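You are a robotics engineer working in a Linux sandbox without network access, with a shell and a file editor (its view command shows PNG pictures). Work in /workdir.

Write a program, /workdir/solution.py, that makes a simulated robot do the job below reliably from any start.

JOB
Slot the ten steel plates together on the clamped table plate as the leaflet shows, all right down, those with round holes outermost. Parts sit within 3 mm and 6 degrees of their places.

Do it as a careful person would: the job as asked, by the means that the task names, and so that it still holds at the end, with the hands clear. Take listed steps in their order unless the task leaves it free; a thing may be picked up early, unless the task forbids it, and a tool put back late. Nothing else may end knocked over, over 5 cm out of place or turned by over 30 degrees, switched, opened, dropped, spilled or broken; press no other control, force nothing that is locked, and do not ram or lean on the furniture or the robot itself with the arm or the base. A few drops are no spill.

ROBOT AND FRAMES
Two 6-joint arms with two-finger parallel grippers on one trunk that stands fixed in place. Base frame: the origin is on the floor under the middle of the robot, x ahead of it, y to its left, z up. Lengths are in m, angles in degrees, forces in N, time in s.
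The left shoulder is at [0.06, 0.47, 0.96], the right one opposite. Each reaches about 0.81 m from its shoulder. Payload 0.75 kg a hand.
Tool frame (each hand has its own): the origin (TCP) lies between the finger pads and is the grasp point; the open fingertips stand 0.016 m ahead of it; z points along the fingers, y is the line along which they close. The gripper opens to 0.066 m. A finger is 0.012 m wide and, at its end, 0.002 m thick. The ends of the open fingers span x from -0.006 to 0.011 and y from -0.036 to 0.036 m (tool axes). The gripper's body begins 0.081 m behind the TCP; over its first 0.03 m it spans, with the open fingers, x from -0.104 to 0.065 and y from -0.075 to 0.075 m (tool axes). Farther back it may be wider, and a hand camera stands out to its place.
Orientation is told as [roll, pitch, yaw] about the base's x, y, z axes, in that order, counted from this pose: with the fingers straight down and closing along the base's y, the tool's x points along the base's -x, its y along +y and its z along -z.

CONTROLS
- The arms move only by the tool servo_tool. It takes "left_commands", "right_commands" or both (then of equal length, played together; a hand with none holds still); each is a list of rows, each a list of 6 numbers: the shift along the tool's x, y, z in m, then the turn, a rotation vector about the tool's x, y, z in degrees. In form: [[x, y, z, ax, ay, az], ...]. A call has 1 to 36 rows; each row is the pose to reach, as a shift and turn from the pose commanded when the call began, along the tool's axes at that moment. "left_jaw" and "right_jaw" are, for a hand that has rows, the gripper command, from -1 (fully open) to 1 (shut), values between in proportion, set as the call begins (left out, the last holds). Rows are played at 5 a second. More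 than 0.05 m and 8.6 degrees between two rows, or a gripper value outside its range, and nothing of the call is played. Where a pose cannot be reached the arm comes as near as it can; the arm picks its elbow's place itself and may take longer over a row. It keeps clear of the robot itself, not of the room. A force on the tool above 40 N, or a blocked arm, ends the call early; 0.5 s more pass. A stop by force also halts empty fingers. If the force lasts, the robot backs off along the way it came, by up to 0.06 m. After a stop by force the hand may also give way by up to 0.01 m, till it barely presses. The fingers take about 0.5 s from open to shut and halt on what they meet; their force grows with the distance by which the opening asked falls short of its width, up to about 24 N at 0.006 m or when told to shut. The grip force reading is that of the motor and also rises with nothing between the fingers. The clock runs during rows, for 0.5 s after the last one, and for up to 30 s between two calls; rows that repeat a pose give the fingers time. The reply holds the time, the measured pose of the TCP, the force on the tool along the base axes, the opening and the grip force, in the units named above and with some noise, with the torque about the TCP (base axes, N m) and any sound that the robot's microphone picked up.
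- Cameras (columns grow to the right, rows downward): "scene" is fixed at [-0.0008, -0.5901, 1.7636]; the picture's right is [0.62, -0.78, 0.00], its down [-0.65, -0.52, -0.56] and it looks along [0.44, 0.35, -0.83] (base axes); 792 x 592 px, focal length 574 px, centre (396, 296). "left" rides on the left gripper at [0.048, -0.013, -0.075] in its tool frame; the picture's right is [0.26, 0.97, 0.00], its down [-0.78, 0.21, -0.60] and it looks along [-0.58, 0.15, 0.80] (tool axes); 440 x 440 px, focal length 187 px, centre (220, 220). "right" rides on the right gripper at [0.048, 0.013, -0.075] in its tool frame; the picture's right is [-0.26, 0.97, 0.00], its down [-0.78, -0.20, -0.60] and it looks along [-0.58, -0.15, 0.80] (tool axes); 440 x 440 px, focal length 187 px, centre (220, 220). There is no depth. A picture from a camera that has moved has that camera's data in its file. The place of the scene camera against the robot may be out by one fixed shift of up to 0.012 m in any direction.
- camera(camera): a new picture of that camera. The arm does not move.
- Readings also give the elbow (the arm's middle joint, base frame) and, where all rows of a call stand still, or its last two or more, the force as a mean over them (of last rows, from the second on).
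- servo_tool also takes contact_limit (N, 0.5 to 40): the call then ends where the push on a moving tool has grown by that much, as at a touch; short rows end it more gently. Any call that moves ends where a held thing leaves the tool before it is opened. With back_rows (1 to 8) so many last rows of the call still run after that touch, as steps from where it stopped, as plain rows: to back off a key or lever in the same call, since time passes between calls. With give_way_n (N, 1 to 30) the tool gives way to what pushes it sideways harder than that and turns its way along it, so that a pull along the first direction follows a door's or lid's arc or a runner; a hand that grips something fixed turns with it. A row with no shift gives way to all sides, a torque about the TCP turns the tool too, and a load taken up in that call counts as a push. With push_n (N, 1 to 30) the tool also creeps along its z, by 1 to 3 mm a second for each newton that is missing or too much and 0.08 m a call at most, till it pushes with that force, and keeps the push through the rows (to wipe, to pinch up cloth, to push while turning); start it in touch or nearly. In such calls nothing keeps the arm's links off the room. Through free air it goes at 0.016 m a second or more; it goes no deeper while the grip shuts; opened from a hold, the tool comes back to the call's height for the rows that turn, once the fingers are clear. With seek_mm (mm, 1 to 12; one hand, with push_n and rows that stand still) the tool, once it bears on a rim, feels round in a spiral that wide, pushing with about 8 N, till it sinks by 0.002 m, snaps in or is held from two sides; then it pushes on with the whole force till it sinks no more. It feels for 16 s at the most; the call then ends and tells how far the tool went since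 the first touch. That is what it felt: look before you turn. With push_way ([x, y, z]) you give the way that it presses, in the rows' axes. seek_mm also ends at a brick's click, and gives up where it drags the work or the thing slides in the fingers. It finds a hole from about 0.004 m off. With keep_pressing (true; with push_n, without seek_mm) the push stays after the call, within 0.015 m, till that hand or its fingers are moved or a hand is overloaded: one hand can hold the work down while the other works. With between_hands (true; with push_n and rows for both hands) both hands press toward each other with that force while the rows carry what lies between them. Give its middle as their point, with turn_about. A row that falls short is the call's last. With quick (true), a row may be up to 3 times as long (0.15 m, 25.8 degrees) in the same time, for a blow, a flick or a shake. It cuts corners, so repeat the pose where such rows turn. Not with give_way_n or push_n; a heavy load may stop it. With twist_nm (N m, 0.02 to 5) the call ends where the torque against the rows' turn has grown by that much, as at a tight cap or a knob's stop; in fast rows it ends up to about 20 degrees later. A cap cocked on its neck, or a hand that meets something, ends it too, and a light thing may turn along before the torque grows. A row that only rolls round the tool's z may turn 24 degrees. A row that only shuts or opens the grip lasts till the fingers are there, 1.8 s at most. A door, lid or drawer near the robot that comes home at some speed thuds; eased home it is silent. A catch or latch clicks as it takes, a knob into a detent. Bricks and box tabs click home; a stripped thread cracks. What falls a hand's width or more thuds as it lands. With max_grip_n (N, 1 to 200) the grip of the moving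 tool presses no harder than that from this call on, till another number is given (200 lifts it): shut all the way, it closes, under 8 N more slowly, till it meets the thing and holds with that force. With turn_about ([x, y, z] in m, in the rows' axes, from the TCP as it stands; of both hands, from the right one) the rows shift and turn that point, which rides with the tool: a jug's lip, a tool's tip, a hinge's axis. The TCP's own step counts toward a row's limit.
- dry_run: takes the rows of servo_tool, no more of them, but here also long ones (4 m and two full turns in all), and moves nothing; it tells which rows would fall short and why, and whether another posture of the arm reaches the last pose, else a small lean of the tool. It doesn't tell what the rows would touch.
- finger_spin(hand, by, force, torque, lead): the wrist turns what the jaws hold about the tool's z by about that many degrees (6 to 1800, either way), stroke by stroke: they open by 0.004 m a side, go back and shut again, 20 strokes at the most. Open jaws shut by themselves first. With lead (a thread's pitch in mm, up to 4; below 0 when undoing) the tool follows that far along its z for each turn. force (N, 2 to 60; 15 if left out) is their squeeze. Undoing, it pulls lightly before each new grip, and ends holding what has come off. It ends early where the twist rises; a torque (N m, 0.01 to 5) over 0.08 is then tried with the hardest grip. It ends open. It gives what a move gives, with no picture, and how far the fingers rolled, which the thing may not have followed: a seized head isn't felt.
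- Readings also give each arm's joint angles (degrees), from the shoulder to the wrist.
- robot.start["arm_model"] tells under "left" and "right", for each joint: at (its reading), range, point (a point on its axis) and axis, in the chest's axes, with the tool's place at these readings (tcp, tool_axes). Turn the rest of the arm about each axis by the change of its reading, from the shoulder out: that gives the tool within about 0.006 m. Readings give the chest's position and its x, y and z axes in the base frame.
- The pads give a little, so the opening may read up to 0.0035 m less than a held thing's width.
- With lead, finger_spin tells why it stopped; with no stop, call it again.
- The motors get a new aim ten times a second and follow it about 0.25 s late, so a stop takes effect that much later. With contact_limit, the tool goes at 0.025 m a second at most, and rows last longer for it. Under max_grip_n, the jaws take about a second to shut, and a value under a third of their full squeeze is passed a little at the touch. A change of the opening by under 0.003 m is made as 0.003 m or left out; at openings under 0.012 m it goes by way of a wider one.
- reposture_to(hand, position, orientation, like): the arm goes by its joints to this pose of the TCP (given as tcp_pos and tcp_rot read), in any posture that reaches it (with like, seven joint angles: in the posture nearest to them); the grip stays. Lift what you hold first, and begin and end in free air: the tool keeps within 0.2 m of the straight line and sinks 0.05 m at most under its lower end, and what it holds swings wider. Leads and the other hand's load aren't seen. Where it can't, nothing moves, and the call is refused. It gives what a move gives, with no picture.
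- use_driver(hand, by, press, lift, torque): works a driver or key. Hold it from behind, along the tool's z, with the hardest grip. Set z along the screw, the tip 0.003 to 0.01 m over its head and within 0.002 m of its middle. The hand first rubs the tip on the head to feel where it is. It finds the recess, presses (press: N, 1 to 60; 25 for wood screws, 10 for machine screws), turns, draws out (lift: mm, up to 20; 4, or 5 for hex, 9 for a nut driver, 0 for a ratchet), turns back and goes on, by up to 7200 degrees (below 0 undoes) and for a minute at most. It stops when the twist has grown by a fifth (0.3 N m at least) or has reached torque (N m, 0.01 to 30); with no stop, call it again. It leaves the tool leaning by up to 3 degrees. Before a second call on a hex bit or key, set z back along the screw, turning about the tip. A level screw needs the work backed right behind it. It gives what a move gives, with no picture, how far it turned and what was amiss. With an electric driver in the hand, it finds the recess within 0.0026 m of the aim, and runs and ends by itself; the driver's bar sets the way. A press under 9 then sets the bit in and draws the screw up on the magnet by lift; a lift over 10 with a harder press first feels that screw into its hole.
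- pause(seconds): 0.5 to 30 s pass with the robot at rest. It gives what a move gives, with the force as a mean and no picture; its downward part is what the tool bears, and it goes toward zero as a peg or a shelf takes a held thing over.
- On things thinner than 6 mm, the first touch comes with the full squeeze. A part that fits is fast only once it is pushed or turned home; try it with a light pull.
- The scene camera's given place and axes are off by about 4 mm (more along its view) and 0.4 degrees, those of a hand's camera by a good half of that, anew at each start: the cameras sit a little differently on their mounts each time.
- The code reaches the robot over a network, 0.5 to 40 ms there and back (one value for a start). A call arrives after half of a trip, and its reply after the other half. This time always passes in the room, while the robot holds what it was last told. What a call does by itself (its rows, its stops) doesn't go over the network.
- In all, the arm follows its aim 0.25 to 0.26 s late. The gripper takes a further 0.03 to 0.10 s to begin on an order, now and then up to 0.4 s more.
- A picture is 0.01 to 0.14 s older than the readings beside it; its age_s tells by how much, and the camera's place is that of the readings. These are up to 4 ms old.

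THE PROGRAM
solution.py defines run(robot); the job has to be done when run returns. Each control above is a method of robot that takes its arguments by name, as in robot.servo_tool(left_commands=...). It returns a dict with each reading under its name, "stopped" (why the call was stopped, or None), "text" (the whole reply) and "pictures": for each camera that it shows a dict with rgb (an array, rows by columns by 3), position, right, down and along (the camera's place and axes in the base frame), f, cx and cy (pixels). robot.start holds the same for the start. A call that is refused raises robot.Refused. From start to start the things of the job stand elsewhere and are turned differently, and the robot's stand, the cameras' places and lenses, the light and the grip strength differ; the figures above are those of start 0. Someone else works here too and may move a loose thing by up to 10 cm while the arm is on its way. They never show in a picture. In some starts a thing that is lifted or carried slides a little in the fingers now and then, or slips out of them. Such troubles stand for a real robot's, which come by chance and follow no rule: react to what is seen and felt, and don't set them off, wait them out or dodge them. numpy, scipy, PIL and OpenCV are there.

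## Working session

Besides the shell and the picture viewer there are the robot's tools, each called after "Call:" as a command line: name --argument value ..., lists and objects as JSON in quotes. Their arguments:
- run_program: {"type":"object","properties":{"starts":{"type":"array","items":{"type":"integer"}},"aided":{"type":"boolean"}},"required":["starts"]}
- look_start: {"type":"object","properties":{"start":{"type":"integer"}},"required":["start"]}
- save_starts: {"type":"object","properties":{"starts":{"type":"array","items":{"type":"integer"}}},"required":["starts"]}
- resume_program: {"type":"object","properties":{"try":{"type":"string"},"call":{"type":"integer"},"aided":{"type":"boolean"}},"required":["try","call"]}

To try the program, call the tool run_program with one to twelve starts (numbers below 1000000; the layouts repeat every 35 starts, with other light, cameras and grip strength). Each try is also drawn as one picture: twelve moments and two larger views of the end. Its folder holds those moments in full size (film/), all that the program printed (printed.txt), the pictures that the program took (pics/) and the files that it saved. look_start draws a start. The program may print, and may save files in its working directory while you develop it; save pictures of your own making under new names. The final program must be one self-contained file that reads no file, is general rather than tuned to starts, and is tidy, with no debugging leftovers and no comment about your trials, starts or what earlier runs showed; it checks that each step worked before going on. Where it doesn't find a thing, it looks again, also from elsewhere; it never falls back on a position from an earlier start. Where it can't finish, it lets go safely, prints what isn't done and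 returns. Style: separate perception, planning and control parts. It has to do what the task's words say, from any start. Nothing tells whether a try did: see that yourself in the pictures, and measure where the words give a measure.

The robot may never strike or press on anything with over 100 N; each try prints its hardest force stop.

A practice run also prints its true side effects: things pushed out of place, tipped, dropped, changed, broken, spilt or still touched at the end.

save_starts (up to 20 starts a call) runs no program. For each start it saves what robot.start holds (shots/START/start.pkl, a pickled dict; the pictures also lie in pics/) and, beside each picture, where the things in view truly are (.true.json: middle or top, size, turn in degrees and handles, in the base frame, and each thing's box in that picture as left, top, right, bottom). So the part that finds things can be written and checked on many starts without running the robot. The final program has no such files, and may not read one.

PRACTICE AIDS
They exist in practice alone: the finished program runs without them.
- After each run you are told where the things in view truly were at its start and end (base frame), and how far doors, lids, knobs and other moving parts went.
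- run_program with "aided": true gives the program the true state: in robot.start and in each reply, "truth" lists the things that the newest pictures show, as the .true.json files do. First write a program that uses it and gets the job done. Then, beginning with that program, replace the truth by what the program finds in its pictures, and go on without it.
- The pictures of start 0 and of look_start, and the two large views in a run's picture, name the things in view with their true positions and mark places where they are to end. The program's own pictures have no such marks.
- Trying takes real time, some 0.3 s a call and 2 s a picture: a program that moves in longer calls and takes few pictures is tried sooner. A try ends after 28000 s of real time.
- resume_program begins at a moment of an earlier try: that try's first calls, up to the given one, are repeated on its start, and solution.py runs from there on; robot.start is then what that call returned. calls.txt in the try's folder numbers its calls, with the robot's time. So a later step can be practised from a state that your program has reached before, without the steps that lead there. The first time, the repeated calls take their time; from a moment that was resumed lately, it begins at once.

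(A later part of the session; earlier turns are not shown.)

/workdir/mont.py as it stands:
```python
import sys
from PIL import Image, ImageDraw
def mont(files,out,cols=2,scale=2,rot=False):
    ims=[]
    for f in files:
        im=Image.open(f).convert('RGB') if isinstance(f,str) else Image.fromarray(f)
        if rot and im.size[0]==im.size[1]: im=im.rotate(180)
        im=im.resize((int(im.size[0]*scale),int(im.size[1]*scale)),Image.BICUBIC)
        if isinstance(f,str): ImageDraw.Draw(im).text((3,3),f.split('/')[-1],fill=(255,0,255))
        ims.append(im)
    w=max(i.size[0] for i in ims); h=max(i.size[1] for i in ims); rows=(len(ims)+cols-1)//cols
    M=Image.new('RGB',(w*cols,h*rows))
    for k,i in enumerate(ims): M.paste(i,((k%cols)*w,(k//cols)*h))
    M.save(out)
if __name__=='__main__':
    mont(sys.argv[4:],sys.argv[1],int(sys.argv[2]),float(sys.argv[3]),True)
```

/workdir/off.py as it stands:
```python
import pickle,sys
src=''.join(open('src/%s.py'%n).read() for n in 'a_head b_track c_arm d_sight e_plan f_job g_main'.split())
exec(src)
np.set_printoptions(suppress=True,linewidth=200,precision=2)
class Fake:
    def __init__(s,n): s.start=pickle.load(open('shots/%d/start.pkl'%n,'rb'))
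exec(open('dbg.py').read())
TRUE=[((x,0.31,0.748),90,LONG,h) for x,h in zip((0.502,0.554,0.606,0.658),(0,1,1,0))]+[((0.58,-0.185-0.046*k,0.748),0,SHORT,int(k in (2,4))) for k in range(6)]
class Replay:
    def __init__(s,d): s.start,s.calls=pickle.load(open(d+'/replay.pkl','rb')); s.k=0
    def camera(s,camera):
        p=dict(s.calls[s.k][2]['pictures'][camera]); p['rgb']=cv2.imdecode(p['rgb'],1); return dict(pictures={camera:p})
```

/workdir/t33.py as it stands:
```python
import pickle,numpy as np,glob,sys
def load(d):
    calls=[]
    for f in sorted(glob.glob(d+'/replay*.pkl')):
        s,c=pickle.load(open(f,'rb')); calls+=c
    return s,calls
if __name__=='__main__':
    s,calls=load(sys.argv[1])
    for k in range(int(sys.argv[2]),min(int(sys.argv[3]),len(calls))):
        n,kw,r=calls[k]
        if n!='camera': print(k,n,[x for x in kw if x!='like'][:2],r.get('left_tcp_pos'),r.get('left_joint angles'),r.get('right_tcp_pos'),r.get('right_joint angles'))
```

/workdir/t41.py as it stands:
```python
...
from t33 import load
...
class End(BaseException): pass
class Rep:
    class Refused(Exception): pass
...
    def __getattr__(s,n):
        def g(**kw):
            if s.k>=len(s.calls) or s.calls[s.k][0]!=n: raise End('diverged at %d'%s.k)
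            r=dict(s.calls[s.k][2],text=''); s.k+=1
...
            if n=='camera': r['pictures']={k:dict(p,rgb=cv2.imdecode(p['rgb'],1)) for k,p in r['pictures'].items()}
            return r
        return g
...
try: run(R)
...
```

Call:
run_program --starts '[1,2,3,4,6,8]' --aided true

```text
start 1: the program ran to its end; ended at 290 s after 121 calls; force stops 0; side effects: none; picture: runs/055_start1/film.png
truly, at the start (base frame, m): long holed plate middle [0.606, 0.31, 0.77], turned -90.0 degrees; long plain rib middle [0.502, 0.31, 0.77], turned -90.0 degrees; long plain rib middle [0.658, 0.31, 0.77], turned -90.0 degrees; long holed plate middle [0.554, 0.31, 0.77], turned -90.0 degrees; short holed plate middle [0.58, -0.277, 0.773], turned 0.0 degrees; short plain rib middle [0.58, -0.185, 0.773], turned 0.0 degrees; short plain rib middle [0.58, -0.231, 0.773], turned 0.0 degrees; short plain rib middle [0.58, -0.323, 0.773], turned 0.0 degrees; short plain rib middle [0.58, -0.415, 0.773], turned 0.0 degrees; short holed plate middle [0.58, -0.369, 0.773], turned 0.0 degrees; green tray middle [0.6, -0.625, 0.757], turned -90.0 degrees
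truly, at the end (base frame, m): long holed plate middle [0.606, 0.31, 0.77], turned -90.0 degrees; long plain rib middle [0.502, 0.31, 0.77], turned -90.0 degrees; long plain rib middle [0.605, 0.005, 0.776], turned -90.0 degrees; long holed plate middle [0.554, 0.31, 0.77], turned -90.0 degrees; short holed plate middle [0.58, -0.277, 0.773], turned 0.0 degrees; short plain rib middle [0.58, -0.185, 0.773], turned 0.0 degrees; short plain rib middle [0.58, -0.231, 0.773], turned 0.0 degrees; short plain rib middle [0.58, -0.323, 0.773], turned 0.0 degrees; short plain rib middle [0.58, -0.415, 0.773], turned 0.0 degrees; short holed plate middle [0.58, -0.369, 0.773], turned 0.0 degrees
Looking again, since injected drop
Not done: 9 plates are not slotted in, and 0 are not right down.

start 2: the program ran to its end; ended at 443 s after 177 calls; force stops 0; side effects: none; picture: runs/055_start2/film.png
truly, at the start (base frame, m): long holed plate middle [0.606, 0.31, 0.77], turned -90.0 degrees; long plain rib middle [0.502, 0.31, 0.77], turned -90.0 degrees; long plain rib middle [0.658, 0.31, 0.77], turned -90.0 degrees; long holed plate middle [0.554, 0.31, 0.77], turned -90.0 degrees; short holed plate middle [0.58, -0.277, 0.773], turned 0.0 degrees; short plain rib middle [0.58, -0.185, 0.773], turned 0.0 degrees; short plain rib middle [0.58, -0.231, 0.773], turned 0.0 degrees; short plain rib middle [0.58, -0.323, 0.773], turned 0.0 degrees; short plain rib middle [0.58, -0.415, 0.773], turned 0.0 degrees; short holed plate middle [0.58, -0.369, 0.773], turned 0.0 degrees
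truly, at the end (base frame, m): long holed plate middle [0.606, 0.31, 0.77], turned -90.0 degrees; long plain rib middle [0.502, 0.31, 0.77], turned -90.0 degrees; long plain rib middle [0.605, 0.005, 0.776], turned 90.0 degrees; long holed plate middle [0.554, 0.31, 0.77], turned -90.0 degrees; short holed plate middle [0.58, -0.277, 0.773], turned 0.0 degrees; short plain rib middle [0.58, -0.185, 0.773], turned 0.0 degrees; short plain rib middle [0.58, -0.231, 0.773], turned 0.0 degrees; short plain rib middle [0.58, -0.323, 0.773], turned 0.0 degrees; short plain rib middle [0.58, -0.415, 0.773], turned 0.0 degrees; short holed plate middle [0.58, -0.369, 0.773], turned 0.0 degrees
Looking again, since injected drop
Not done: 9 plates are not slotted in, and 0 are not right down.

start 3: the program ran to its end; ended at 1201 s after 566 calls; force stops 0; side effects: none; picture: runs/055_start3/film.png
truly, at the start (base frame, m): long holed plate middle [0.606, 0.31, 0.77], turned -90.0 degrees; long plain rib middle [0.502, 0.31, 0.77], turned -90.0 degrees; long plain rib middle [0.658, 0.31, 0.77], turned -90.0 degrees; long holed plate middle [0.554, 0.31, 0.77], turned -90.0 degrees; short holed plate middle [0.58, -0.277, 0.773], turned 0.0 degrees; short plain rib middle [0.58, -0.185, 0.773], turned 0.0 degrees; short plain rib middle [0.58, -0.231, 0.773], turned 0.0 degrees; short plain rib middle [0.58, -0.323, 0.773], turned 0.0 degrees; short plain rib middle [0.58, -0.415, 0.773], turned 0.0 degrees; short holed plate middle [0.58, -0.369, 0.773], turned 0.0 degrees; red tray middle [0.48, 0.67, 0.752], turned -90.0 degrees; burnt insulator middle [0.43, 0.93, 0.746], turned -90.0 degrees
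truly, at the end (base frame, m): long holed plate middle [0.655, 0.005, 0.776], turned -90.0 degrees; long plain rib middle [0.555, 0.005, 0.776], turned -90.0 degrees; long plain rib middle [0.605, 0.005, 0.776], turned -90.0 degrees; long holed plate middle [0.505, 0.005, 0.776], turned -90.0 degrees; short holed plate middle [0.58, -0.274, 0.773], turned 0.0 degrees; short plain rib middle [0.58, -0.185, 0.773], turned 0.0 degrees; short plain rib middle [0.58, 0.08, 0.779], turned 0.0 degrees; short plain rib middle [0.581, -0.302, 0.767], turned 0.0 degrees; short plain rib middle [0.58, -0.07, 0.779], turned 0.0 degrees; short holed plate middle [0.58, -0.369, 0.773], turned 0.0 degrees
Looking again, since the right arm was stopped: stopped in row 1 (right hand): the held thing left the tool; the commanded pose is now the measured one
Looking again, since injected drop
Looking again, since the right arm was stopped: stopped in row 6 (right hand): the held thing left the tool; the commanded pose is now the measured one
Looking again, since injected drop
Not done: 4 plates are not slotted in, and 0 are not right down.

start 4: the program ran to its end; ended at 871 s after 426 calls; force stops 0; side effects: none; picture: runs/055_start4/film.png
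truly, at the start (base frame, m): long holed plate middle [0.606, 0.31, 0.77], turned -90.0 degrees; long plain rib middle [0.502, 0.31, 0.77], turned -90.0 degrees; long plain rib middle [0.658, 0.31, 0.77], turned -90.0 degrees; long holed plate middle [0.554, 0.31, 0.77], turned -90.0 degrees; short holed plate middle [0.58, -0.277, 0.773], turned 0.0 degrees; short plain rib middle [0.58, -0.185, 0.773], turned 0.0 degrees; short plain rib middle [0.58, -0.231, 0.773], turned 0.0 degrees; short plain rib middle [0.58, -0.323, 0.773], turned 0.0 degrees; short plain rib middle [0.58, -0.415, 0.773], turned 0.0 degrees; short holed plate middle [0.58, -0.369, 0.773], turned 0.0 degrees
truly, at the end (base frame, m): long holed plate middle [0.655, 0.006, 0.776], turned -90.0 degrees; long plain rib middle [0.555, 0.006, 0.776], turned -90.0 degrees; long plain rib middle [0.605, 0.006, 0.776], turned -90.0 degrees; long holed plate middle [0.505, 0.006, 0.776], turned -90.0 degrees; short holed plate middle [0.58, -0.277, 0.773], turned 0.0 degrees; short plain rib middle [0.58, -0.185, 0.773], turned 0.0 degrees; short plain rib middle [0.58, 0.08, 0.779], turned 0.0 degrees; short plain rib middle [0.58, -0.07, 0.779], turned 0.0 degrees; short plain rib middle [0.58, -0.393, 0.767], turned 0.0 degrees; short holed plate middle [0.58, -0.366, 0.773], turned 0.0 degrees
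Looking again, since injected drop
Looking again, since injected drop
Not done: 4 plates are not slotted in, and 0 are not right down.

start 6: the program ran to its end; ended at 458 s after 202 calls; force stops 0; side effects: none; picture: runs/055_start6/film.png
truly, at the start (base frame, m): long holed plate middle [0.606, 0.31, 0.77], turned -90.0 degrees; long plain rib middle [0.502, 0.31, 0.77], turned -90.0 degrees; long plain rib middle [0.658, 0.31, 0.77], turned -90.0 degrees; long holed plate middle [0.554, 0.31, 0.77], turned -90.0 degrees; short holed plate middle [0.58, -0.277, 0.773], turned 0.0 degrees; short plain rib middle [0.58, -0.185, 0.773], turned 0.0 degrees; short plain rib middle [0.58, -0.231, 0.773], turned 0.0 degrees; short plain rib middle [0.58, -0.323, 0.773], turned 0.0 degrees; short plain rib middle [0.58, -0.415, 0.773], turned 0.0 degrees; short holed plate middle [0.58, -0.369, 0.773], turned 0.0 degrees; green tray middle [0.6, -0.625, 0.757], turned -90.0 degrees
truly, at the end (base frame, m): long holed plate middle [0.606, 0.31, 0.77], turned -90.0 degrees; long plain rib middle [0.501, 0.313, 0.777], turned -91.0 degrees; long plain rib middle [0.605, 0.005, 0.776], turned -90.0 degrees; long holed plate middle [0.655, 0.005, 0.776], turned -90.0 degrees; short holed plate middle [0.58, -0.277, 0.773], turned 0.0 degrees; short plain rib middle [0.58, -0.185, 0.773], turned 0.0 degrees; short plain rib middle [0.58, -0.231, 0.773], turned 0.0 degrees; short plain rib middle [0.58, -0.323, 0.773], turned 0.0 degrees; short plain rib middle [0.58, -0.415, 0.773], turned 0.0 degrees; short holed plate middle [0.58, -0.369, 0.773], turned 0.0 degrees
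Looking again, since the left arm was stopped: stopped in row 5 (left hand): the held thing left the tool; the commanded pose is now the measured one
Not done: 8 plates are not slotted in, and 0 are not right down.

start 8: the program ran to its end; ended at 1064 s after 464 calls; force stops 0; side effects: none; picture: runs/055_start8/film.png
truly, at the start (base frame, m): long holed plate middle [0.606, 0.31, 0.77], turned -90.0 degrees; long plain rib middle [0.502, 0.31, 0.77], turned -90.0 degrees; long plain rib middle [0.658, 0.31, 0.77], turned -90.0 degrees; long holed plate middle [0.554, 0.31, 0.77], turned -90.0 degrees; short holed plate middle [0.58, -0.277, 0.773], turned 0.0 degrees; short plain rib middle [0.58, -0.185, 0.773], turned 0.0 degrees; short plain rib middle [0.58, -0.231, 0.773], turned 0.0 degrees; short plain rib middle [0.58, -0.323, 0.773], turned 0.0 degrees; short plain rib middle [0.58, -0.415, 0.773], turned 0.0 degrees; short holed plate middle [0.58, -0.369, 0.773], turned 0.0 degrees
truly, at the end (base frame, m): long holed plate middle [0.655, 0.005, 0.776], turned -90.0 degrees; long plain rib middle [0.555, 0.005, 0.776], turned -90.0 degrees; long plain rib middle [0.605, 0.005, 0.776], turned -90.0 degrees; long holed plate middle [0.505, 0.005, 0.776], turned -90.0 degrees; short holed plate middle [0.58, -0.28, 0.773], turned 0.0 degrees; short plain rib middle [0.58, -0.185, 0.773], turned 0.0 degrees; short plain rib middle [0.576, -0.23, 0.766], turned -2.0 degrees; short plain rib middle [0.58, -0.07, 0.779], turned 0.0 degrees; short plain rib middle [0.576, -0.251, 0.762], turned 0.0 degrees; short holed plate middle [0.58, -0.369, 0.773], turned 0.0 degrees
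Looking again, since injected drop
Looking again, since injected drop
Looking again, since a fallen plate is hemmed in or out of reach
Looking again, since a fallen plate is hemmed in or out of reach
Looking again, since a fallen plate is hemmed in or out of reach
Looking again, since a fallen plate is hemmed in or out of reach
Giving up, since a fallen plate is hemmed in or out of reach
Not done: 5 plates are not slotted in, and 0 are not right down.
```

```bash
cd /workdir && for n in 1 2 3 4 6 8; do echo "== $n: $(grep -c '> turn_over' runs/055_start$n/log.txt) wheels"; grep "=== plate\|INJECT\|PRINT\|> haul\|> pick_up\|> turn_over\|> take_over" runs/055_start$n/log.txt | cut -c1-110 | awk '/INJECT|PRINT/{f=1} f' | head -16; done
```

```text
== 1: 0 wheels
INJECT topple 0 1
PRINT Looking again, since injected drop
=== plate [0.65 0.3  0.75] to [ 0.61 -0.    0.75] call 68
PRINT Not done: 9 plates are not slotted in, and 0 are not right down.
== 2: 1 wheels
INJECT drop [0.61 0.   0.77] 16.59172770842896
PRINT Looking again, since injected drop
=== plate [0.6  0.   0.75] to [0.61 0.   0.75] call 79
> haul c79
> pick_up c97
> turn_over c113
> take_over c136
PRINT Not done: 9 plates are not slotted in, and 0 are not right down.
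== 3: 0 wheels
PRINT Looking again, since the right arm was stopped: stopped in row 1 (right hand): the held thing left the t
=== plate [ 0.58 -0.41  0.73] to [ 0.58 -0.07  0.74] call 282
INJECT topple 4 1
PRINT Looking again, since injected drop
=== plate [ 0.57 -0.42  0.73] to [ 0.58 -0.07  0.74] call 329
PRINT Looking again, since the right arm was stopped: stopped in row 6 (right hand): the held thing left the t
=== plate [ 0.57 -0.41  0.73] to [ 0.58 -0.07  0.74] call 374
=== plate [ 0.58 -0.32  0.73] to [0.58 0.08 0.74] call 417
INJECT topple 5 -1
PRINT Looking again, since injected drop
=== plate [ 0.58 -0.23  0.73] to [0.58 0.08 0.74] call 477
PRINT Not done: 4 plates are not slotted in, and 0 are not right down.
== 4: 0 wheels
INJECT topple 4 -1
PRINT Looking again, since injected drop
=== plate [ 0.58 -0.32  0.74] to [ 0.58 -0.07  0.74] call 271
=== plate [ 0.58 -0.23  0.74] to [0.58 0.08 0.74] call 312
INJECT drop [0.58 0.01 0.81] -25.499899280427293
PRINT Looking again, since injected drop
=== plate [0.58 0.01 0.77] to [0.58 0.08 0.74] call 379
PRINT Not done: 4 plates are not slotted in, and 0 are not right down.
== 6: 0 wheels
PRINT Looking again, since the left arm was stopped: stopped in row 5 (left hand): the held thing left the too
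=== plate [0.56 0.31 0.74] to [0.66 0.01 0.75] call 123
PRINT Not done: 8 plates are not slotted in, and 0 are not right down.
== 8: 0 wheels
INJECT drop [ 0.58 -0.24  0.83] -0.12594860647800515
PRINT Looking again, since injected drop
=== plate [ 0.58 -0.33  0.74] to [ 0.58 -0.07  0.74] call 258
=== plate [ 0.58 -0.23  0.74] to [0.58 0.08 0.74] call 300
INJECT topple 5 1
PRINT Looking again, since injected drop
=== plate [ 0.58 -0.08  0.79] to [0.58 0.08 0.74] call 344
PRINT Looking again, since a fallen plate is hemmed in or out of reach
=== plate [ 0.58 -0.08  0.79] to [0.58 0.08 0.74] call 374
PRINT Looking again, since a fallen plate is hemmed in or out of reach
=== plate [ 0.58 -0.08  0.79] to [0.58 0.08 0.74] call 404
PRINT Looking again, since a fallen plate is hemmed in or out of reach
=== plate [ 0.58 -0.08  0.79] to [0.58 0.08 0.74] call 434
PRINT Looking again, since a fallen plate is hemmed in or out of reach
=== plate [ 0.58 -0.08  0.79] to [0.58 0.08 0.74] call 464
PRINT Giving up, since a fallen plate is hemmed in or out of reach
```

```bash
cd /workdir && awk '/PRINT/{f=1} f' runs/055_start6/log.txt | grep -v "^    0.17 \|surprise\|nudge" | cut -c1-170 | head -32; echo; awk '/INJECT topple/{f=1} f' runs/055_start8/log.txt | grep -v "surprise\|nudge\|   go" | cut -c1-170 | head -42
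```

```text
PRINT Looking again, since the left arm was stopped: stopped in row 5 (left hand): the held thing left the tool; the commanded pose is now the measured one
> take_stock c87
> let_go c87
> retreat c88
   go l [-1.   0.3 -3.3  0.1  0.2 -0.2] q [ 4. 25. 94. 37. 64. 81.] F [-2.5, -0.8, -2.9] w 0.013
> retreat c91
   FAULT [0.56 0.01 0.75] [  0.    0.    0.  -12.5  -0.    0. ]
> find_plates c95
SURVEY False table [ 4.7  2.8 -7.3  0.   0.   0.1]
    0.27 True  [553.  310.2 748.8] yaw 90.1 holes 0.66 [0.62 0.64 0.6  0.61 0.   0.   0.   0.  ]
    0.27 True  [605.1 310.4 748.7] yaw 90.1 holes 0.68 [0.62 0.51 0.61 0.64 0.1  0.   0.   0.  ]
SURVEY True table [ 4.7  2.8 -7.3  0.   0.   0.1]
    0.27 True  [553.  310.2 748.7] yaw 90.1 holes 0.69 [0.61 0.64 0.61 0.62 0.   0.   0.   0.  ]
    0.27 True  [605.1 310.4 748.6] yaw 90.1 holes 0.69 [0.61 0.51 0.61 0.65 0.1  0.   0.   0.  ]
    0.27 False  [603.4 309.3 746.4] yaw 90.0 holes 0.24 [0.34 0.27 0.4  0.43 0.19 0.   0.   0.  ]
> straighten c119
> retreat c121
> retreat c122
=== plate [0.56 0.31 0.74] to [0.66 0.01 0.75] call 123
> reach_for c123
   go l [-0.6  0.5  0.5 -0.1  0.1 -0.2] q [ 3. 40. 80. 36. 66. 81.] F [2.0, -0.9, 3.2] w 0.0203
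      plate moved [-0.4 -0.1 -0.2 -0.4 -0.1 -0. ] sup [0.52] off [304.7 101.9  -5.5  -0.3  -0.1   0.1] tabs [[103.8, -11.6], [103.9, -11.4]] ERR [-1.  -0.3  0.5] yaw 0.1 
   go l [-0.4 -0.3  0.1  0.  -0.  -0.1] q [ 3. 42. 80. 36. 63. 80.] F [1.3, 0.2, 2.4] w 0.0203
      plate moved [-0.1  0.1 -0.3  0.  -0.  -0. ] sup [0.51] off [304.6 101.9  -5.8  -0.3  -0.1   0. ] tabs [[103.9, -11.9], [103.9, -11.7]] ERR [-1.  -0.4  0.2] yaw 0.0 
   go l [-0.1 -0.   0.3  0.1 -0.1 -0. ] q [ 3. 44. 80. 37. 62. 78.] F [1.9, 0.5, 2.3] w 0.0203
> close_on c129
#35 c131 GLANCE [ 0.   0.2  0.  -0.3  0.   0.2] sup 0.44
> carry c131
   go l [0.9 0.7 1.4 0.3 0.2 0.1] q [ 3. 40. 80. 36. 64. 81.] F [-0.6, 0.3, -9.5] w 0.0037
#36 c133 GLANCE [ 0.9 -0.1  0.   0.1 -0.   0.2] sup 0.54
   go l [ 1.9  0.9  2.6  0.2 -0.4  0.1] q [ 3. 35. 77. 34. 70. 85.] F [4.3, -1.5, -7.6] w 0.0037
#37 c135 GLANCE [ 0.8 -0.1 -0.7  0.2  0.6  0.2] sup 0.61

INJECT topple 5 1
   tilt -4.071167846984424
PRINT Looking again, since injected drop
> take_stock c312
> retreat c312
> retreat c312
   FAULT [0.58 0.08 0.74] [0.  0.  4.  0.  1.5 0. ]
> find_plates c318
#97 c333 DROPPED VIEW 
SURVEY False table [ -0.2  -2.6 -11.8   0.    0.   -0.2]
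    0.17 False  [ 579.  -185.3  750.6] yaw -0.0 holes 0.00 [0.23 0.   0.   0.   0.47 0.55]
    0.17 True  [ 579.7 -278.9  755.6] yaw 0.0 holes 0.30 [0.   0.   0.   0.   0.47 0.4 ]
    0.17 True  [ 579.2 -368.1  748.3] yaw -0.5 holes 0.47 [0.   0.   0.   0.   0.54 0.31]
    0.17 False STRAY [ 540.2 -413.2  744.2] yaw -0.4 holes 0.04 [0.   0.   0.   0.   0.42 0.22]
SURVEY True table [ -0.2  -2.6 -11.8   0.    0.   -0.2]
    0.17 False  [ 575.4 -204.9  767.6] yaw -1.6 holes 0.02 [0.   0.   0.   0.   0.56 0.52]
    0.17 False  [ 580.  -185.1  750.2] yaw -0.0 holes 0.00 [0.4  0.   0.   0.   0.49 0.57]
    0.17 True  [ 579.5 -368.6  749.7] yaw -0.4 holes 0.60 [0.   0.   0.   0.   0.53 0.46]
    0.17 False  [580.3 -72.5 801.6] yaw 0.1 holes 0.08 [0.5  0.   0.   0.   0.37 0.19]
    0.17 True  [ 580.6 -280.7  751.6] yaw 0.1 holes 0.28 [0.   0.   0.   0.   0.45 0.38]
> straighten c340
> retreat c342
> retreat c343
=== plate [ 0.58 -0.08  0.79] to [0.58 0.08 0.74] call 344
PRINT Looking again, since a fallen plate is hemmed in or out of reach
> take_stock c344
> retreat c344
> retreat c344
   FAULT [0.58 0.08 0.74] [ 0.   0.   4.  -0.   3.1  0. ]
> find_plates c348
SURVEY True table [ -0.2  -2.6 -11.8   0.    0.   -0.2]
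    0.17 False  [ 575.4 -205.   767.7] yaw -1.5 holes 0.02 [0.   0.   0.   0.   0.57 0.41 0.52]
    0.17 True  [ 579.2 -368.1  749.6] yaw -0.3 holes 0.56 [0.   0.   0.   0.   0.51 0.61 0.45]
    0.17 False  [ 580.1 -185.1  747.4] yaw -0.0 holes 0.07 [0.4  0.   0.   0.   0.46 0.4  0.53]
    0.17 False  [580.3 -72.5 801.6] yaw 0.1 holes 0.08 [0.52 0.   0.   0.   0.36 0.2  0.21]
    0.17 True  [ 579.8 -282.3  748.7] yaw -0.2 holes 0.32 [0.   0.   0.   0.   0.44 0.36 0.37]
SURVEY True table [ -0.2  -2.6 -11.8   0.    0.   -0.2]
    0.17 False  [ 575.4 -205.   767.7] yaw -1.5 holes 0.02 [0.   0.   0.   0.   0.57 0.41 0.52]
    0.17 True  [ 579.2 -368.1  749.6] yaw -0.3 holes 0.56 [0.   0.   0.   0.   0.51 0.61 0.45]
    0.17 False  [ 580.1 -185.1  747.4] yaw -0.0 holes 0.07 [0.4  0.   0.   0.   0.46 0.4  0.53]
    0.17 False  [580.3 -72.5 801.6] yaw 0.1 holes 0.08 [0.52 0.   0.   0.   0.36 0.2  0.21]
    0.17 True  [ 579.8 -282.3  748.7] yaw -0.2 holes 0.32 [0.   0.   0.   0.   0.44 0.36 0.37]
```

```bash
cd /workdir && sed -n 1,161p src/d_sight.py; sed -n '/def hand_view/,/^class Survey/p' src/d_sight.py
```

```text
# ======================================================================================
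# Perception: finding the parts, and keeping track of them and of the hands
# ======================================================================================
FAINTLY_SEEN, SEEN, CLEARLY_SEEN = 0.30, 0.36, 0.48


class Plate(Frame):
    def __init__(self, local, length, holed=False):
        super().__init__(local, shape=PLATE_SHAPES[length, holed])
        self.length, self.holed = length, holed
        self.seat, self.parked, self.likely = None, False, True

    def set_holed(self, holed):
        self.holed, self.shape = holed, PLATE_SHAPES[self.length, holed]

    def attach(self, parent):
        world = self.world
        self.parent, self.local = parent, inverse(parent.world) @ world if parent else world

    def face(self, place):
        """Of the plate's two like frames, take the one that is turned least from this place."""
        if self.world[:3, 0] @ place[:3, 0] < 0:
            self.local = self.local @ turn('z', 180)

    @property
    def corners(self):
        return [(x, 0, 0) for x in (-self.length / 2, self.length / 2)]

    @property
    def fallen(self):
        return abs(tilt_of(self.world)) > 45

    @property
    def upright(self):
        """The plate's place, were it stood up about its middle."""
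        return righted(self.world, HEIGHT / 2)

    @property
    def down(self):
        """Whether both ends of the plate are right down in its seat."""
        offsets = apply(inverse(self.seat) @ self.world, self.corners) - self.corners
        return np.abs(offsets[:, :2]).max() < 0.0035 and offsets[:, 2].max() < 0.0025

    def overlaps(self, other):
        along, across, _ = np.abs(apply(inverse(other.world) @ self.world, [(0, 0, HEIGHT)])[0])
        return self.fallen == other.fallen and across < 0.015 and along < (self.length + other.length) / 2 - 0.01

    def abreast(self, other):
        """Whether two plates stand side by side, as in one rack."""
        along, _, up = np.abs(apply(inverse(other.world) @ self.world, self.corners)).T
        return np.abs(along - other.length / 2).max() < 0.012 and up.max() < 0.005

    def matches(self, other):
        return self.length == other.length and np.linalg.norm(self.world[:2, 3] - other.world[:2, 3]) < 0.008


def support(views, parts, solids):
    """How well the views show the parts' edges, from 0 to 1."""
    values = np.concatenate([[]] + [Outline(view, part, solids).support() for view in views for part in parts])
    return values.sum() / (len(values) + 5)


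def evidence(views, plate, solids):
    """How much speaks for a plate's being in its place, less what speaks against it."""
    return sum((Outline(view, plate, solids).support() - 0.25).sum() for view in views)


def sweep(view, image, centre, span, cell, step, response):
    """Draw an image onto a level plane, turned step by step, and list the peaks of a response: (value, pose)."""
    camera, size = view.frame.world, int(span / cell)
    lens = np.array([[view.focal, 0, view.centre[0]], [0, view.focal, view.centre[1]], [0, 0, 1]])
    pixels = np.dstack([*np.meshgrid(*map(np.arange, view.size)), np.ones_like(image)])
    rays = pixels @ (camera[:3, :3] @ np.linalg.inv(lens)).T
    usable = (view.hidden == 0) & (rays[..., 2] < -0.35 * np.linalg.norm(rays, axis=2))
    layers, peaks = np.dstack([image, usable]).astype(np.float32), []
    for yaw in np.arange(0, 180, step):
        plane = pose(centre) @ turn('z', yaw) @ shift(-span / 2, -span / 2)
        warp = lens @ (inverse(camera) @ plane)[:3, [0, 1, 3]] * (cell, cell, 1)
        level = cv2.warpPerspective(layers, warp, (size, size), flags=cv2.WARP_INVERSE_MAP | cv2.INTER_LINEAR)
        values = response(level[..., 0], level[..., 1] > 0.99)
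        tops = np.argwhere((values == cv2.dilate(values, np.ones((9, 31)))) & (values > 0.1))
        tops = tops[np.argsort(-values[tuple(tops.T)])[:20]]
        peaks += [(values[row, column], plane @ shift(column * cell, row * cell)) for row, column in tops]
    return peaks


def best_distinct(peaks, alike, count):
    distinct = []
    for _, thing in sorted(peaks, key=lambda peak: -peak[0]):
        if len(distinct) < count and not any(alike(thing, other) for other in distinct):
            distinct.append(thing)
    return distinct


def box_mean(image, cell, width, height):
    return cv2.blur(image.astype(np.float32), (int(width / cell) | 1, int(height / cell) | 1))


def table_candidates(view):
    """Places at which yellow spots lie like the table plate's clamps."""
    cell = 0.004

    def response(yellow, usable):
        spots = np.maximum(box_mean(yellow, cell, 0.02, 0.02) - box_mean(yellow, cell, 0.05, 0.05), 0)
        spots = cv2.dilate(view.saturate(spots / 3) * (box_mean(usable, cell, 0.05, 0.05) > 0.99), np.ones((3, 3)))
        clamps = np.sort([np.roll(spots, (-round(y / cell), -round(x / cell)), (0, 1)) for x, y in CLAMPS], axis=0)
        return clamps[:3].mean(0) - 2 * np.maximum(box_mean(yellow, cell, 0.14, 0.14), 0)

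    yellow = view.image() @ np.float32((0.5, 0.5, -1))
    peaks = [peak for level in np.arange(0.6, 0.95, 0.04)
             for peak in sweep(view, yellow, (0.55, 0, level), 1.1, cell, 3, response)]
    return best_distinct(peaks, lambda a, b: np.linalg.norm(difference(a, b) * (1, 1, 1, 0, 0, 0.1)) < 0.06, 6)


def plate_candidates(view, level):
    """Plates whose top edges would be the thin warm or bright lines in a view."""
    cell, found = 0.002, []
    ahead = view.frame.world[:3, 3] + 0.15 * view.frame.world[:3, 2]
    image = view.image() @ np.float32((2, 0, -1))
    for length in (LONG, SHORT):
        def response(warmth, usable):
            ridge = np.maximum(warmth - np.maximum(np.roll(warmth, 3, 0), np.roll(warmth, -3, 0)), 0)
            inner = cv2.erode(usable.astype(np.uint8), np.ones((7, 1)))
            ridge = cv2.dilate(view.saturate(ridge / 4) * inner, np.ones((2, 1)))
            end, reach = box_mean(ridge, cell, 0.024, cell), int((length / 2 + 0.018) / cell)
            return box_mean(ridge, cell, length, cell) - 0.4 * (np.roll(end, reach, 1) + np.roll(end, -reach, 1))

        peaks = sweep(view, image, (*ahead[:2], level + HEIGHT), 0.8, cell, 1.5, response)
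        plates = [(value, Plate(place @ shift(z=-HEIGHT), length)) for value, place in peaks if value > 0.3]
        found += best_distinct(plates, Plate.overlaps, 9)
    return found


class Sight:
    """What is known of the table plate, the plates and the hands, kept up to date from pictures."""

    def __init__(self, robot, arms):
        self.robot = robot
        self.hands = {arm: Frame(arm.reading) for arm in arms}
        self.cameras = {arm: Frame(inverse(arm.reading) @ camera_pose(robot.start['pictures'][arm.hand]), hand)
                        for arm, hand in self.hands.items()}
        self.table, self.plates, self.slotted, self.views = None, [], [], []

    @property
    def parts(self):
        return [self.table] + self.plates

    @property
    def loose(self):
        return [plate for plate in self.plates if plate not in self.slotted]

    @property
    def unbraced(self):
        """The long plates that can lean in their slots, since no short one holds them yet."""
        return self.slotted if all(plate.length == LONG for plate in self.slotted) else []

    def besides(self, plate):
        return [other for other in self.plates if other is not plate]

    def hand_view(self, arm):
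        view = View(self.robot.camera(camera=arm.hand)['pictures'][arm.hand], self.cameras[arm])
        for other, hand in self.hands.items():
            for piece in fingers(other.width) + ([] if other is arm else GRIPPER_BODY):
                view.hide(apply(hand.world, piece), 6 if other is arm else 4)
        return view

    def scene_view(self):
        picture = self.robot.camera(camera='scene')['pictures']['scene']
        return View(picture, Frame(camera_pose(picture)))

    def find_table(self, view, tilt=0.3):
        """Look for the table plate in a view whose camera may be tilted by so many degrees."""
        found = [(0, None)]
        for place in table_candidates(view):
            table = Frame(place, shape=TABLE_SHAPE)
            table.expect(place, spread((15, 15, 25), (tilt, tilt, 2.5)))
            Fit([view], [table], [table], [table]).search()
            found.append((support([view], [table], [table]), table))
        seen, table = max(found, key=lambda entry: entry[0])
        if seen > 0.45:
            yaw = (np.arctan2(table.local[1, 0], table.local[0, 0]) / DEG + 90) % 180 - 90
            self.table = Frame(pose(table.local[:3, 3]) @ turn('z', yaw), shape=TABLE_SHAPE)
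        return self.table

    def register(self, view, hand, parts):
        """Find a hand's true pose from the parts at rest in its picture. A pose far off needs better evidence."""
        expected, covariance = hand.expected, hand.covariance
        Fit([view], parts, [hand], self.parts).search()
        near, seen = hand.local, support([view], parts, self.parts)
        if seen < CLEARLY_SEEN:
            hand.expect(expected, covariance * 6)
            Fit([view], parts, [hand], self.parts).search()
            if support([view], parts, self.parts) > max(seen + 0.06, CLEARLY_SEEN - 0.04):
                return True
            hand.expect(expected, covariance)
        hand.local = near if seen > FAINTLY_SEEN else expected
        return seen > FAINTLY_SEEN

    def locate(self, plate, covariance, guesses=None):
        """Fit a plate to the last pictures, starting from each guess. A later guess has to do clearly better."""
        found = []
        for guess in guesses or [plate.local]:
            plate.expect(guess, covariance)
            Fit(self.views, [plate], [plate], self.parts).search()
            found.append((evidence(self.views, plate, self.parts) - 2 * bool(found), guess, plate.local))
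        _, plate.expected, plate.local = max(found, key=lambda entry: entry[0])

    def glance(self, arm, plate, covariance, guesses=None):
        """Find a held plate from its own hand's camera alone."""
        self.update_hands()
        self.views = [self.hand_view(arm)]
        self.locate(plate, covariance, guesses)

    def look(self, arms, plate=None, covariance=None, guesses=None, steady=False):
        """Place these hands' cameras against the parts at rest, and find one plate. Returns how well it shows."""
        self.update_hands()
        resting = [part for part in self.parts if steady or part is not plate]
        views = {arm: self.hand_view(arm) for arm in arms}
        arms = [arm for arm in arms if self.register(views[arm], self.hands[arm], resting)]
        self.views, free = [views[arm] for arm in arms], [self.hands[arm] for arm in arms]
        if not arms:
            return 0
        for other in self.unbraced:
            if other is not plate and support(self.views, [other], self.parts) < SEEN:
                self.examine(other)
        if plate:
            self.locate(plate, covariance, guesses)
        fit = Fit(self.views, self.parts, free + [plate] * bool(plate), self.parts)
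        fit.refine((2, 1.5, 1.5))
        for k, arm in enumerate(arms):
            doubt = max(CLEARLY_SEEN - support([self.views[k]], self.parts, self.parts), 0) * 10
            own = fit.covariance[6 * k:6 * k + 6, 6 * k:6 * k + 6]
            arm.error.add(arm.reading, arm.load, free[k].local, own + spread(2 * doubt, 0.7 * doubt))
        return min(support([view], [plate] if plate else resting, self.parts) for view in self.views)

    def examine(self, plate):
        """Find in the last pictures whether a slotted plate sits well, leans (long) or stands proud (short)."""
        def score(state):
            plate.local = plate.seat @ state
            return evidence(self.views, plate, self.parts)

        if plate.length == LONG:
            faults = [turn('x', way * lean) for way in (-1, 1) for lean in np.arange(6.5, 13, 1.5)]
        else:
            faults = [shift(z=height) @ turn('y', slant) for height in np.arange(0.002, 0.0201, 0.002)
                      for slant in np.array([-1, -0.5, 0, 0.5, 1]) * height / 0.075 / DEG]
            faults = [fault for fault in faults if apply(fault, [(-0.085, 0, 0), (0.085, 0, 0)])[:, 2].max() > 0.003]
        states, top = [np.eye(4)] + faults, (0, 0, HEIGHT)
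        so_far = min(states, key=lambda state: np.linalg.norm(apply(plate.seat @ state, top) - apply(plate.world, top)))
        best = max(states, key=score)
        score(best if score(best) > score(so_far) + 3 else so_far)

    def hanging_place(self, station):
        """Where along the long plates the last pictures speak most for a short one that hangs as at this station."""
        plates = [Plate(station @ shift(y=y), SHORT) for y in np.arange(-LONG / 2, LONG / 2, 0.002)]
        return max(plates, key=lambda plate: evidence(self.views, plate, self.slotted + [plate])).world

    def finds_in(self, plate, seat):
        """Whether the last pictures show a plate in this seat."""
        plate.local = plate.seat = seat
        self.examine(plate)
        usual = support(self.views, [self.table] + self.slotted, self.parts)
        return support(self.views, [plate], self.parts) > max(0.8 * usual, SEEN)


class Survey:
```

```bash
cd /workdir && R=runs/055_start6; grep -n "^#2[0-9] \|^#3[0-2] " $R/log.txt | cut -c1-30 | tr '\n' ' '; python3 mont.py v/a.png 2 0.8 $R/f02[5-6]_left.jpg; ls t4*.py t3*.py; head -30 t40.py
```

```text
94:#20 c84 GLANCE [-0.  -0.3   97:#21 c86 GLANCE [ 0.6 -0.    116:#22 c95  l surprise [ 1.3  119:#23 c99  l surprise [-0.3  120:#24 c101  l surprise [-1.3 121:#25 c103  l surprise [-0.3 122:#26 c105  l surprise [-0.6 123:#27 c108  r surprise [ 0.  124:#28 c110  r surprise [ 0.  125:#29 c112  r surprise [-0.5 126:#30 c114  r surprise [ 0.1 146:#31 c119  l surprise [ 0.6 148:#32 c121  l surprise [ 0.1 t3.py
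t30.py
t31.py
t32.py
t33.py
t34.py
t35.py
t36.py
t37.py
t38.py
t39.py
t4.py
t40.py
t41.py
t42.py
t43.py
t44.py
t45.py
import time
exec(open('off.py').read())
def survey(f):
    o=pickle.load(open(f,'rb'))
    def P(d):
        p=Plate(d['world'],d['length'],d['holed']); p.likely=d['likely']; p.seat=d['seat']; p.expected,p.covariance=d['fr'][1:]; return p
    s=Sight.__new__(Sight); s.table=Frame(o['table'],shape=TABLE_SHAPE); s.slotted=[P(d) for d in o['slotted']]
    v=Survey.__new__(Survey); v.sight=s; v.guesses=[P(d) for d in o['guesses']]; v.hints=[P(d) for d in o['hints']]; v.upset=[P(d) for d in o['upset']]
    s.plates=s.slotted+[v.guesses[k] for k in o['loose']]; v.views=[]
    for w in o['views']:
        h=Frame(w['hand'][0]); h.expected,h.covariance=w['hand'][1:]; x=View(w['pic'],Frame(w['cam'],h)); x.hidden=w['hidden']; v.views.append(x)
    return v
def show(v):
    s=v.sight
    for p in v.guesses:
        if p.fallen:
            W=pose((0.58,0.005,0.754))@inverse(s.table.world)@p.world
            print('  ','CHOSEN' if p in s.plates else '      ',(apply(W,MIDDLE)*1000).round(1),'yaw %.1f tilt %.1f'%(np.arctan2(W[1,0],W[0,0])/DEG,tilt_of(W)),'ev %.0f sup %.2f'%(evidence(v.views,p,v.solids(p)),support(v.views,[p],v.solids(p))))
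if __name__=='__main__':
  for f in sys.argv[1:]:
    v=survey(f); t=time.time(); print(f,[u.world[:3,3].round(3) for u in v.upset]); v.add_fallen(); print('time %.0f'%(time.time()-t)); show(v)
```

View /workdir/v/a.png

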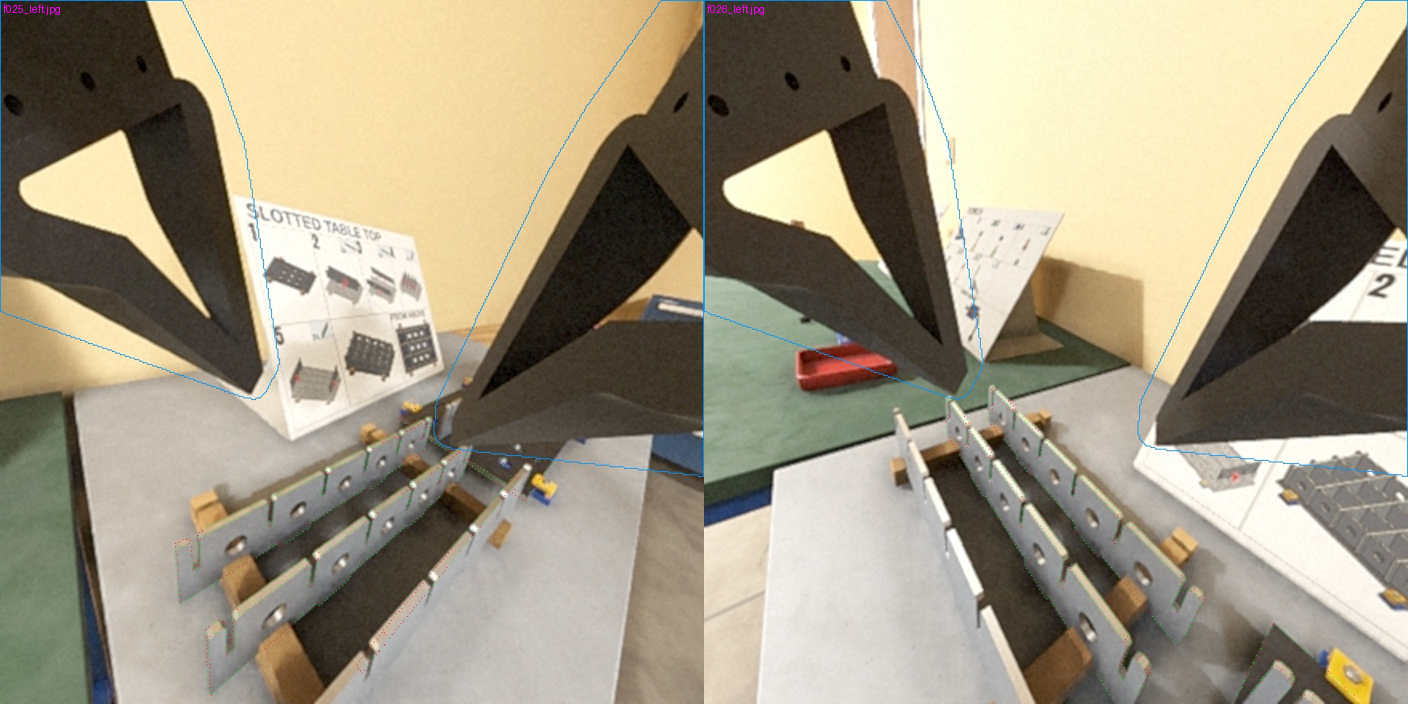

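```bash
cd /workdir && grep -l "replay%d\|replay\*" *.py; ls sv | tr '\n' ' '; cat t39.py; cat t41.py t42.py | cut -c1-220 | head -40; grep -c "centre" runs/055_start6/log.txt; grep "c95\|c99" -A1 runs/055_start6/log.txt | cut -c1-200
```

```text
an17.py
an19.py
dbg_run.py
solution.py
t15.py
t33.py
042_start19_156.pkl 042_start1_218.pkl 042_start1_71.pkl 042_start2_71.pkl 042_start5_162.pkl 043_start10_234.pkl 043_start10_248.pkl 043_start10_266.pkl # replay a run's replies through the built solution and save the survey at each add_fallen
import sys,os,pickle,numpy as np,cv2
from t33 import load
d=os.path.abspath(sys.argv[1]); name=os.path.basename(d); code=open(sys.argv[2]).read()
os.makedirs('/tmp/rp/'+name,exist_ok=True); os.chdir('/tmp/rp/'+name)
exec(code)
class End(BaseException): pass
class Rep:
    class Refused(Exception): pass
    def __init__(s): s.start,s.calls=load(d); s.k=0
    def __getattr__(s,n):
        def g(**kw):
            if s.k>=len(s.calls) or s.calls[s.k][0]!=n: raise End('diverged at %d'%s.k)
            r=dict(s.calls[s.k][2],text=''); s.k+=1
            if n=='camera': r['pictures']={k:dict(p,rgb=cv2.imdecode(p['rgb'],1)) for k,p in r['pictures'].items()}
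            return r
        return g
R=Rep(); _af=Survey.add_fallen
def af(v):
    s=v.sight
    fr=lambda f:(f.local,f.expected,f.covariance)
    pl=lambda p:dict(world=p.world,length=p.length,holed=p.holed,likely=p.likely,seat=p.seat,fr=fr(p))
    out=dict(table=s.table.world,slotted=[pl(p) for p in s.slotted],loose=[v.guesses.index(p) for p in s.loose],guesses=[pl(p) for p in v.guesses],hints=[pl(p) for p in v.hints],upset=[pl(p) for p in v.upset],
      views=[dict(pic=dict(rgb=w.rgb,f=w.focal,cx=w.centre[0]+.5,cy=w.centre[1]+.5),hidden=w.hidden,cam=w.frame.local,hand=fr(w.frame.parent)) for w in v.views])
    pickle.dump(out,open('/workdir/sv/%s_%d.pkl'%(name,R.k),'wb')); _af(v)
Survey.add_fallen=af
try: run(R)
except End as e: sys.stdout.write('%s %s\n'%(name,e))
# memory of the tidy program while replaying a run
import sys,os,resource,time
from t33 import load
print('start',rss())
exec(''.join(open('src/%s.py'%n).read() for n in 'a_head b_track c_arm d_sight e_plan f_job g_main'.split()))
print('import',rss())
class End(BaseException): pass
class Rep:
    class Refused(Exception): pass
    def __init__(s): s.start,s.calls=load(sys.argv[1]); s.calls=s.calls[:int(sys.argv[2])]; s.k=0; s.last=0
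    def __getattr__(s,n):
        def g(**kw):
            if s.k>=len(s.calls) or s.calls[s.k][0]!=n: raise End('diverged at %d'%s.k)
            r=dict(s.calls[s.k][2],text=''); s.k+=1
            if rss()[1]>s.last+10: s.last=rss()[1]; print(s.k,n,rss(),'%.0f s'%time.process_time(),flush=True)
            if n=='camera': r['pictures']={k:dict(p,rgb=cv2.imdecode(p['rgb'],1)) for k,p in r['pictures'].items()}
            return r
        return g
R=Rep(); print('loaded',rss())
try: run(R)
except End as e: print(e,rss(),time.process_time())
exec(open('off.py').read())
import glob
A={h:Arm(Fake(0),h) for h in('left','right')}
for d in sys.argv[1:]:
    D=pickle.load(open('runs/%s/data.pkl'%d,'rb'))
    ws=[e for e in D if len(e['path'])==32 and abs(e['path'][0][3]-e['path'][-1][3])>0.5]
    for e in ws:
        print(d,e['hand'],np.degrees(e['path'][0]).round(),np.degrees(e['path'][-1]).round())
        for k in range(0,32,4):
            T=A[e['hand']].kinematics.forward(e['path'][k])[0]
            print('  ',k,T[:3,3].round(3),'g in tool',(-T[2,:3]).round(2))
0
#22 c95  l surprise [ 1.3 -3.2  1.4 -0.8 -0.9 -0.2] sup 0.60 r surprise [-3.9  2.6  0.1  0.2  0.7  0.7] sup 0.68
   FAULT [0.56 0.01 0.75] [  0.    0.    0.  -12.5  -0.    0. ]
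> find_plates c95
#23 c99  l surprise [-0.3 -0.   0.1 -0.2 -0.2 -0.1] sup 0.64
#24 c101  l surprise [-1.3 -0.5  0.3  0.4 -0.4  0.1] sup 0.47
```

```bash
cd /workdir && (timeout 560 python3 t39.py runs/055_start6 runs/055_start6/solution.py > o1.txt 2>&1 & timeout 560 python3 t39.py runs/055_start8 runs/055_start8/solution.py > o2.txt 2>&1 & wait); tail -n 3 o1.txt o2.txt; ls sv
```

```text
==> o1.txt <==
Looking again, since the left arm was stopped: stopped in row 5 (left hand): the held thing left the tool; the commanded pose is now the measured one
Not done: 8 plates are not slotted in, and 0 are not right down.

==> o2.txt <==
042_start19_156.pkl
042_start1_218.pkl
042_start1_71.pkl
042_start2_71.pkl
042_start5_162.pkl
043_start10_234.pkl
043_start10_248.pkl
043_start10_266.pkl
055_start6_115.pkl
055_start8_236.pkl
055_start8_336.pkl
```

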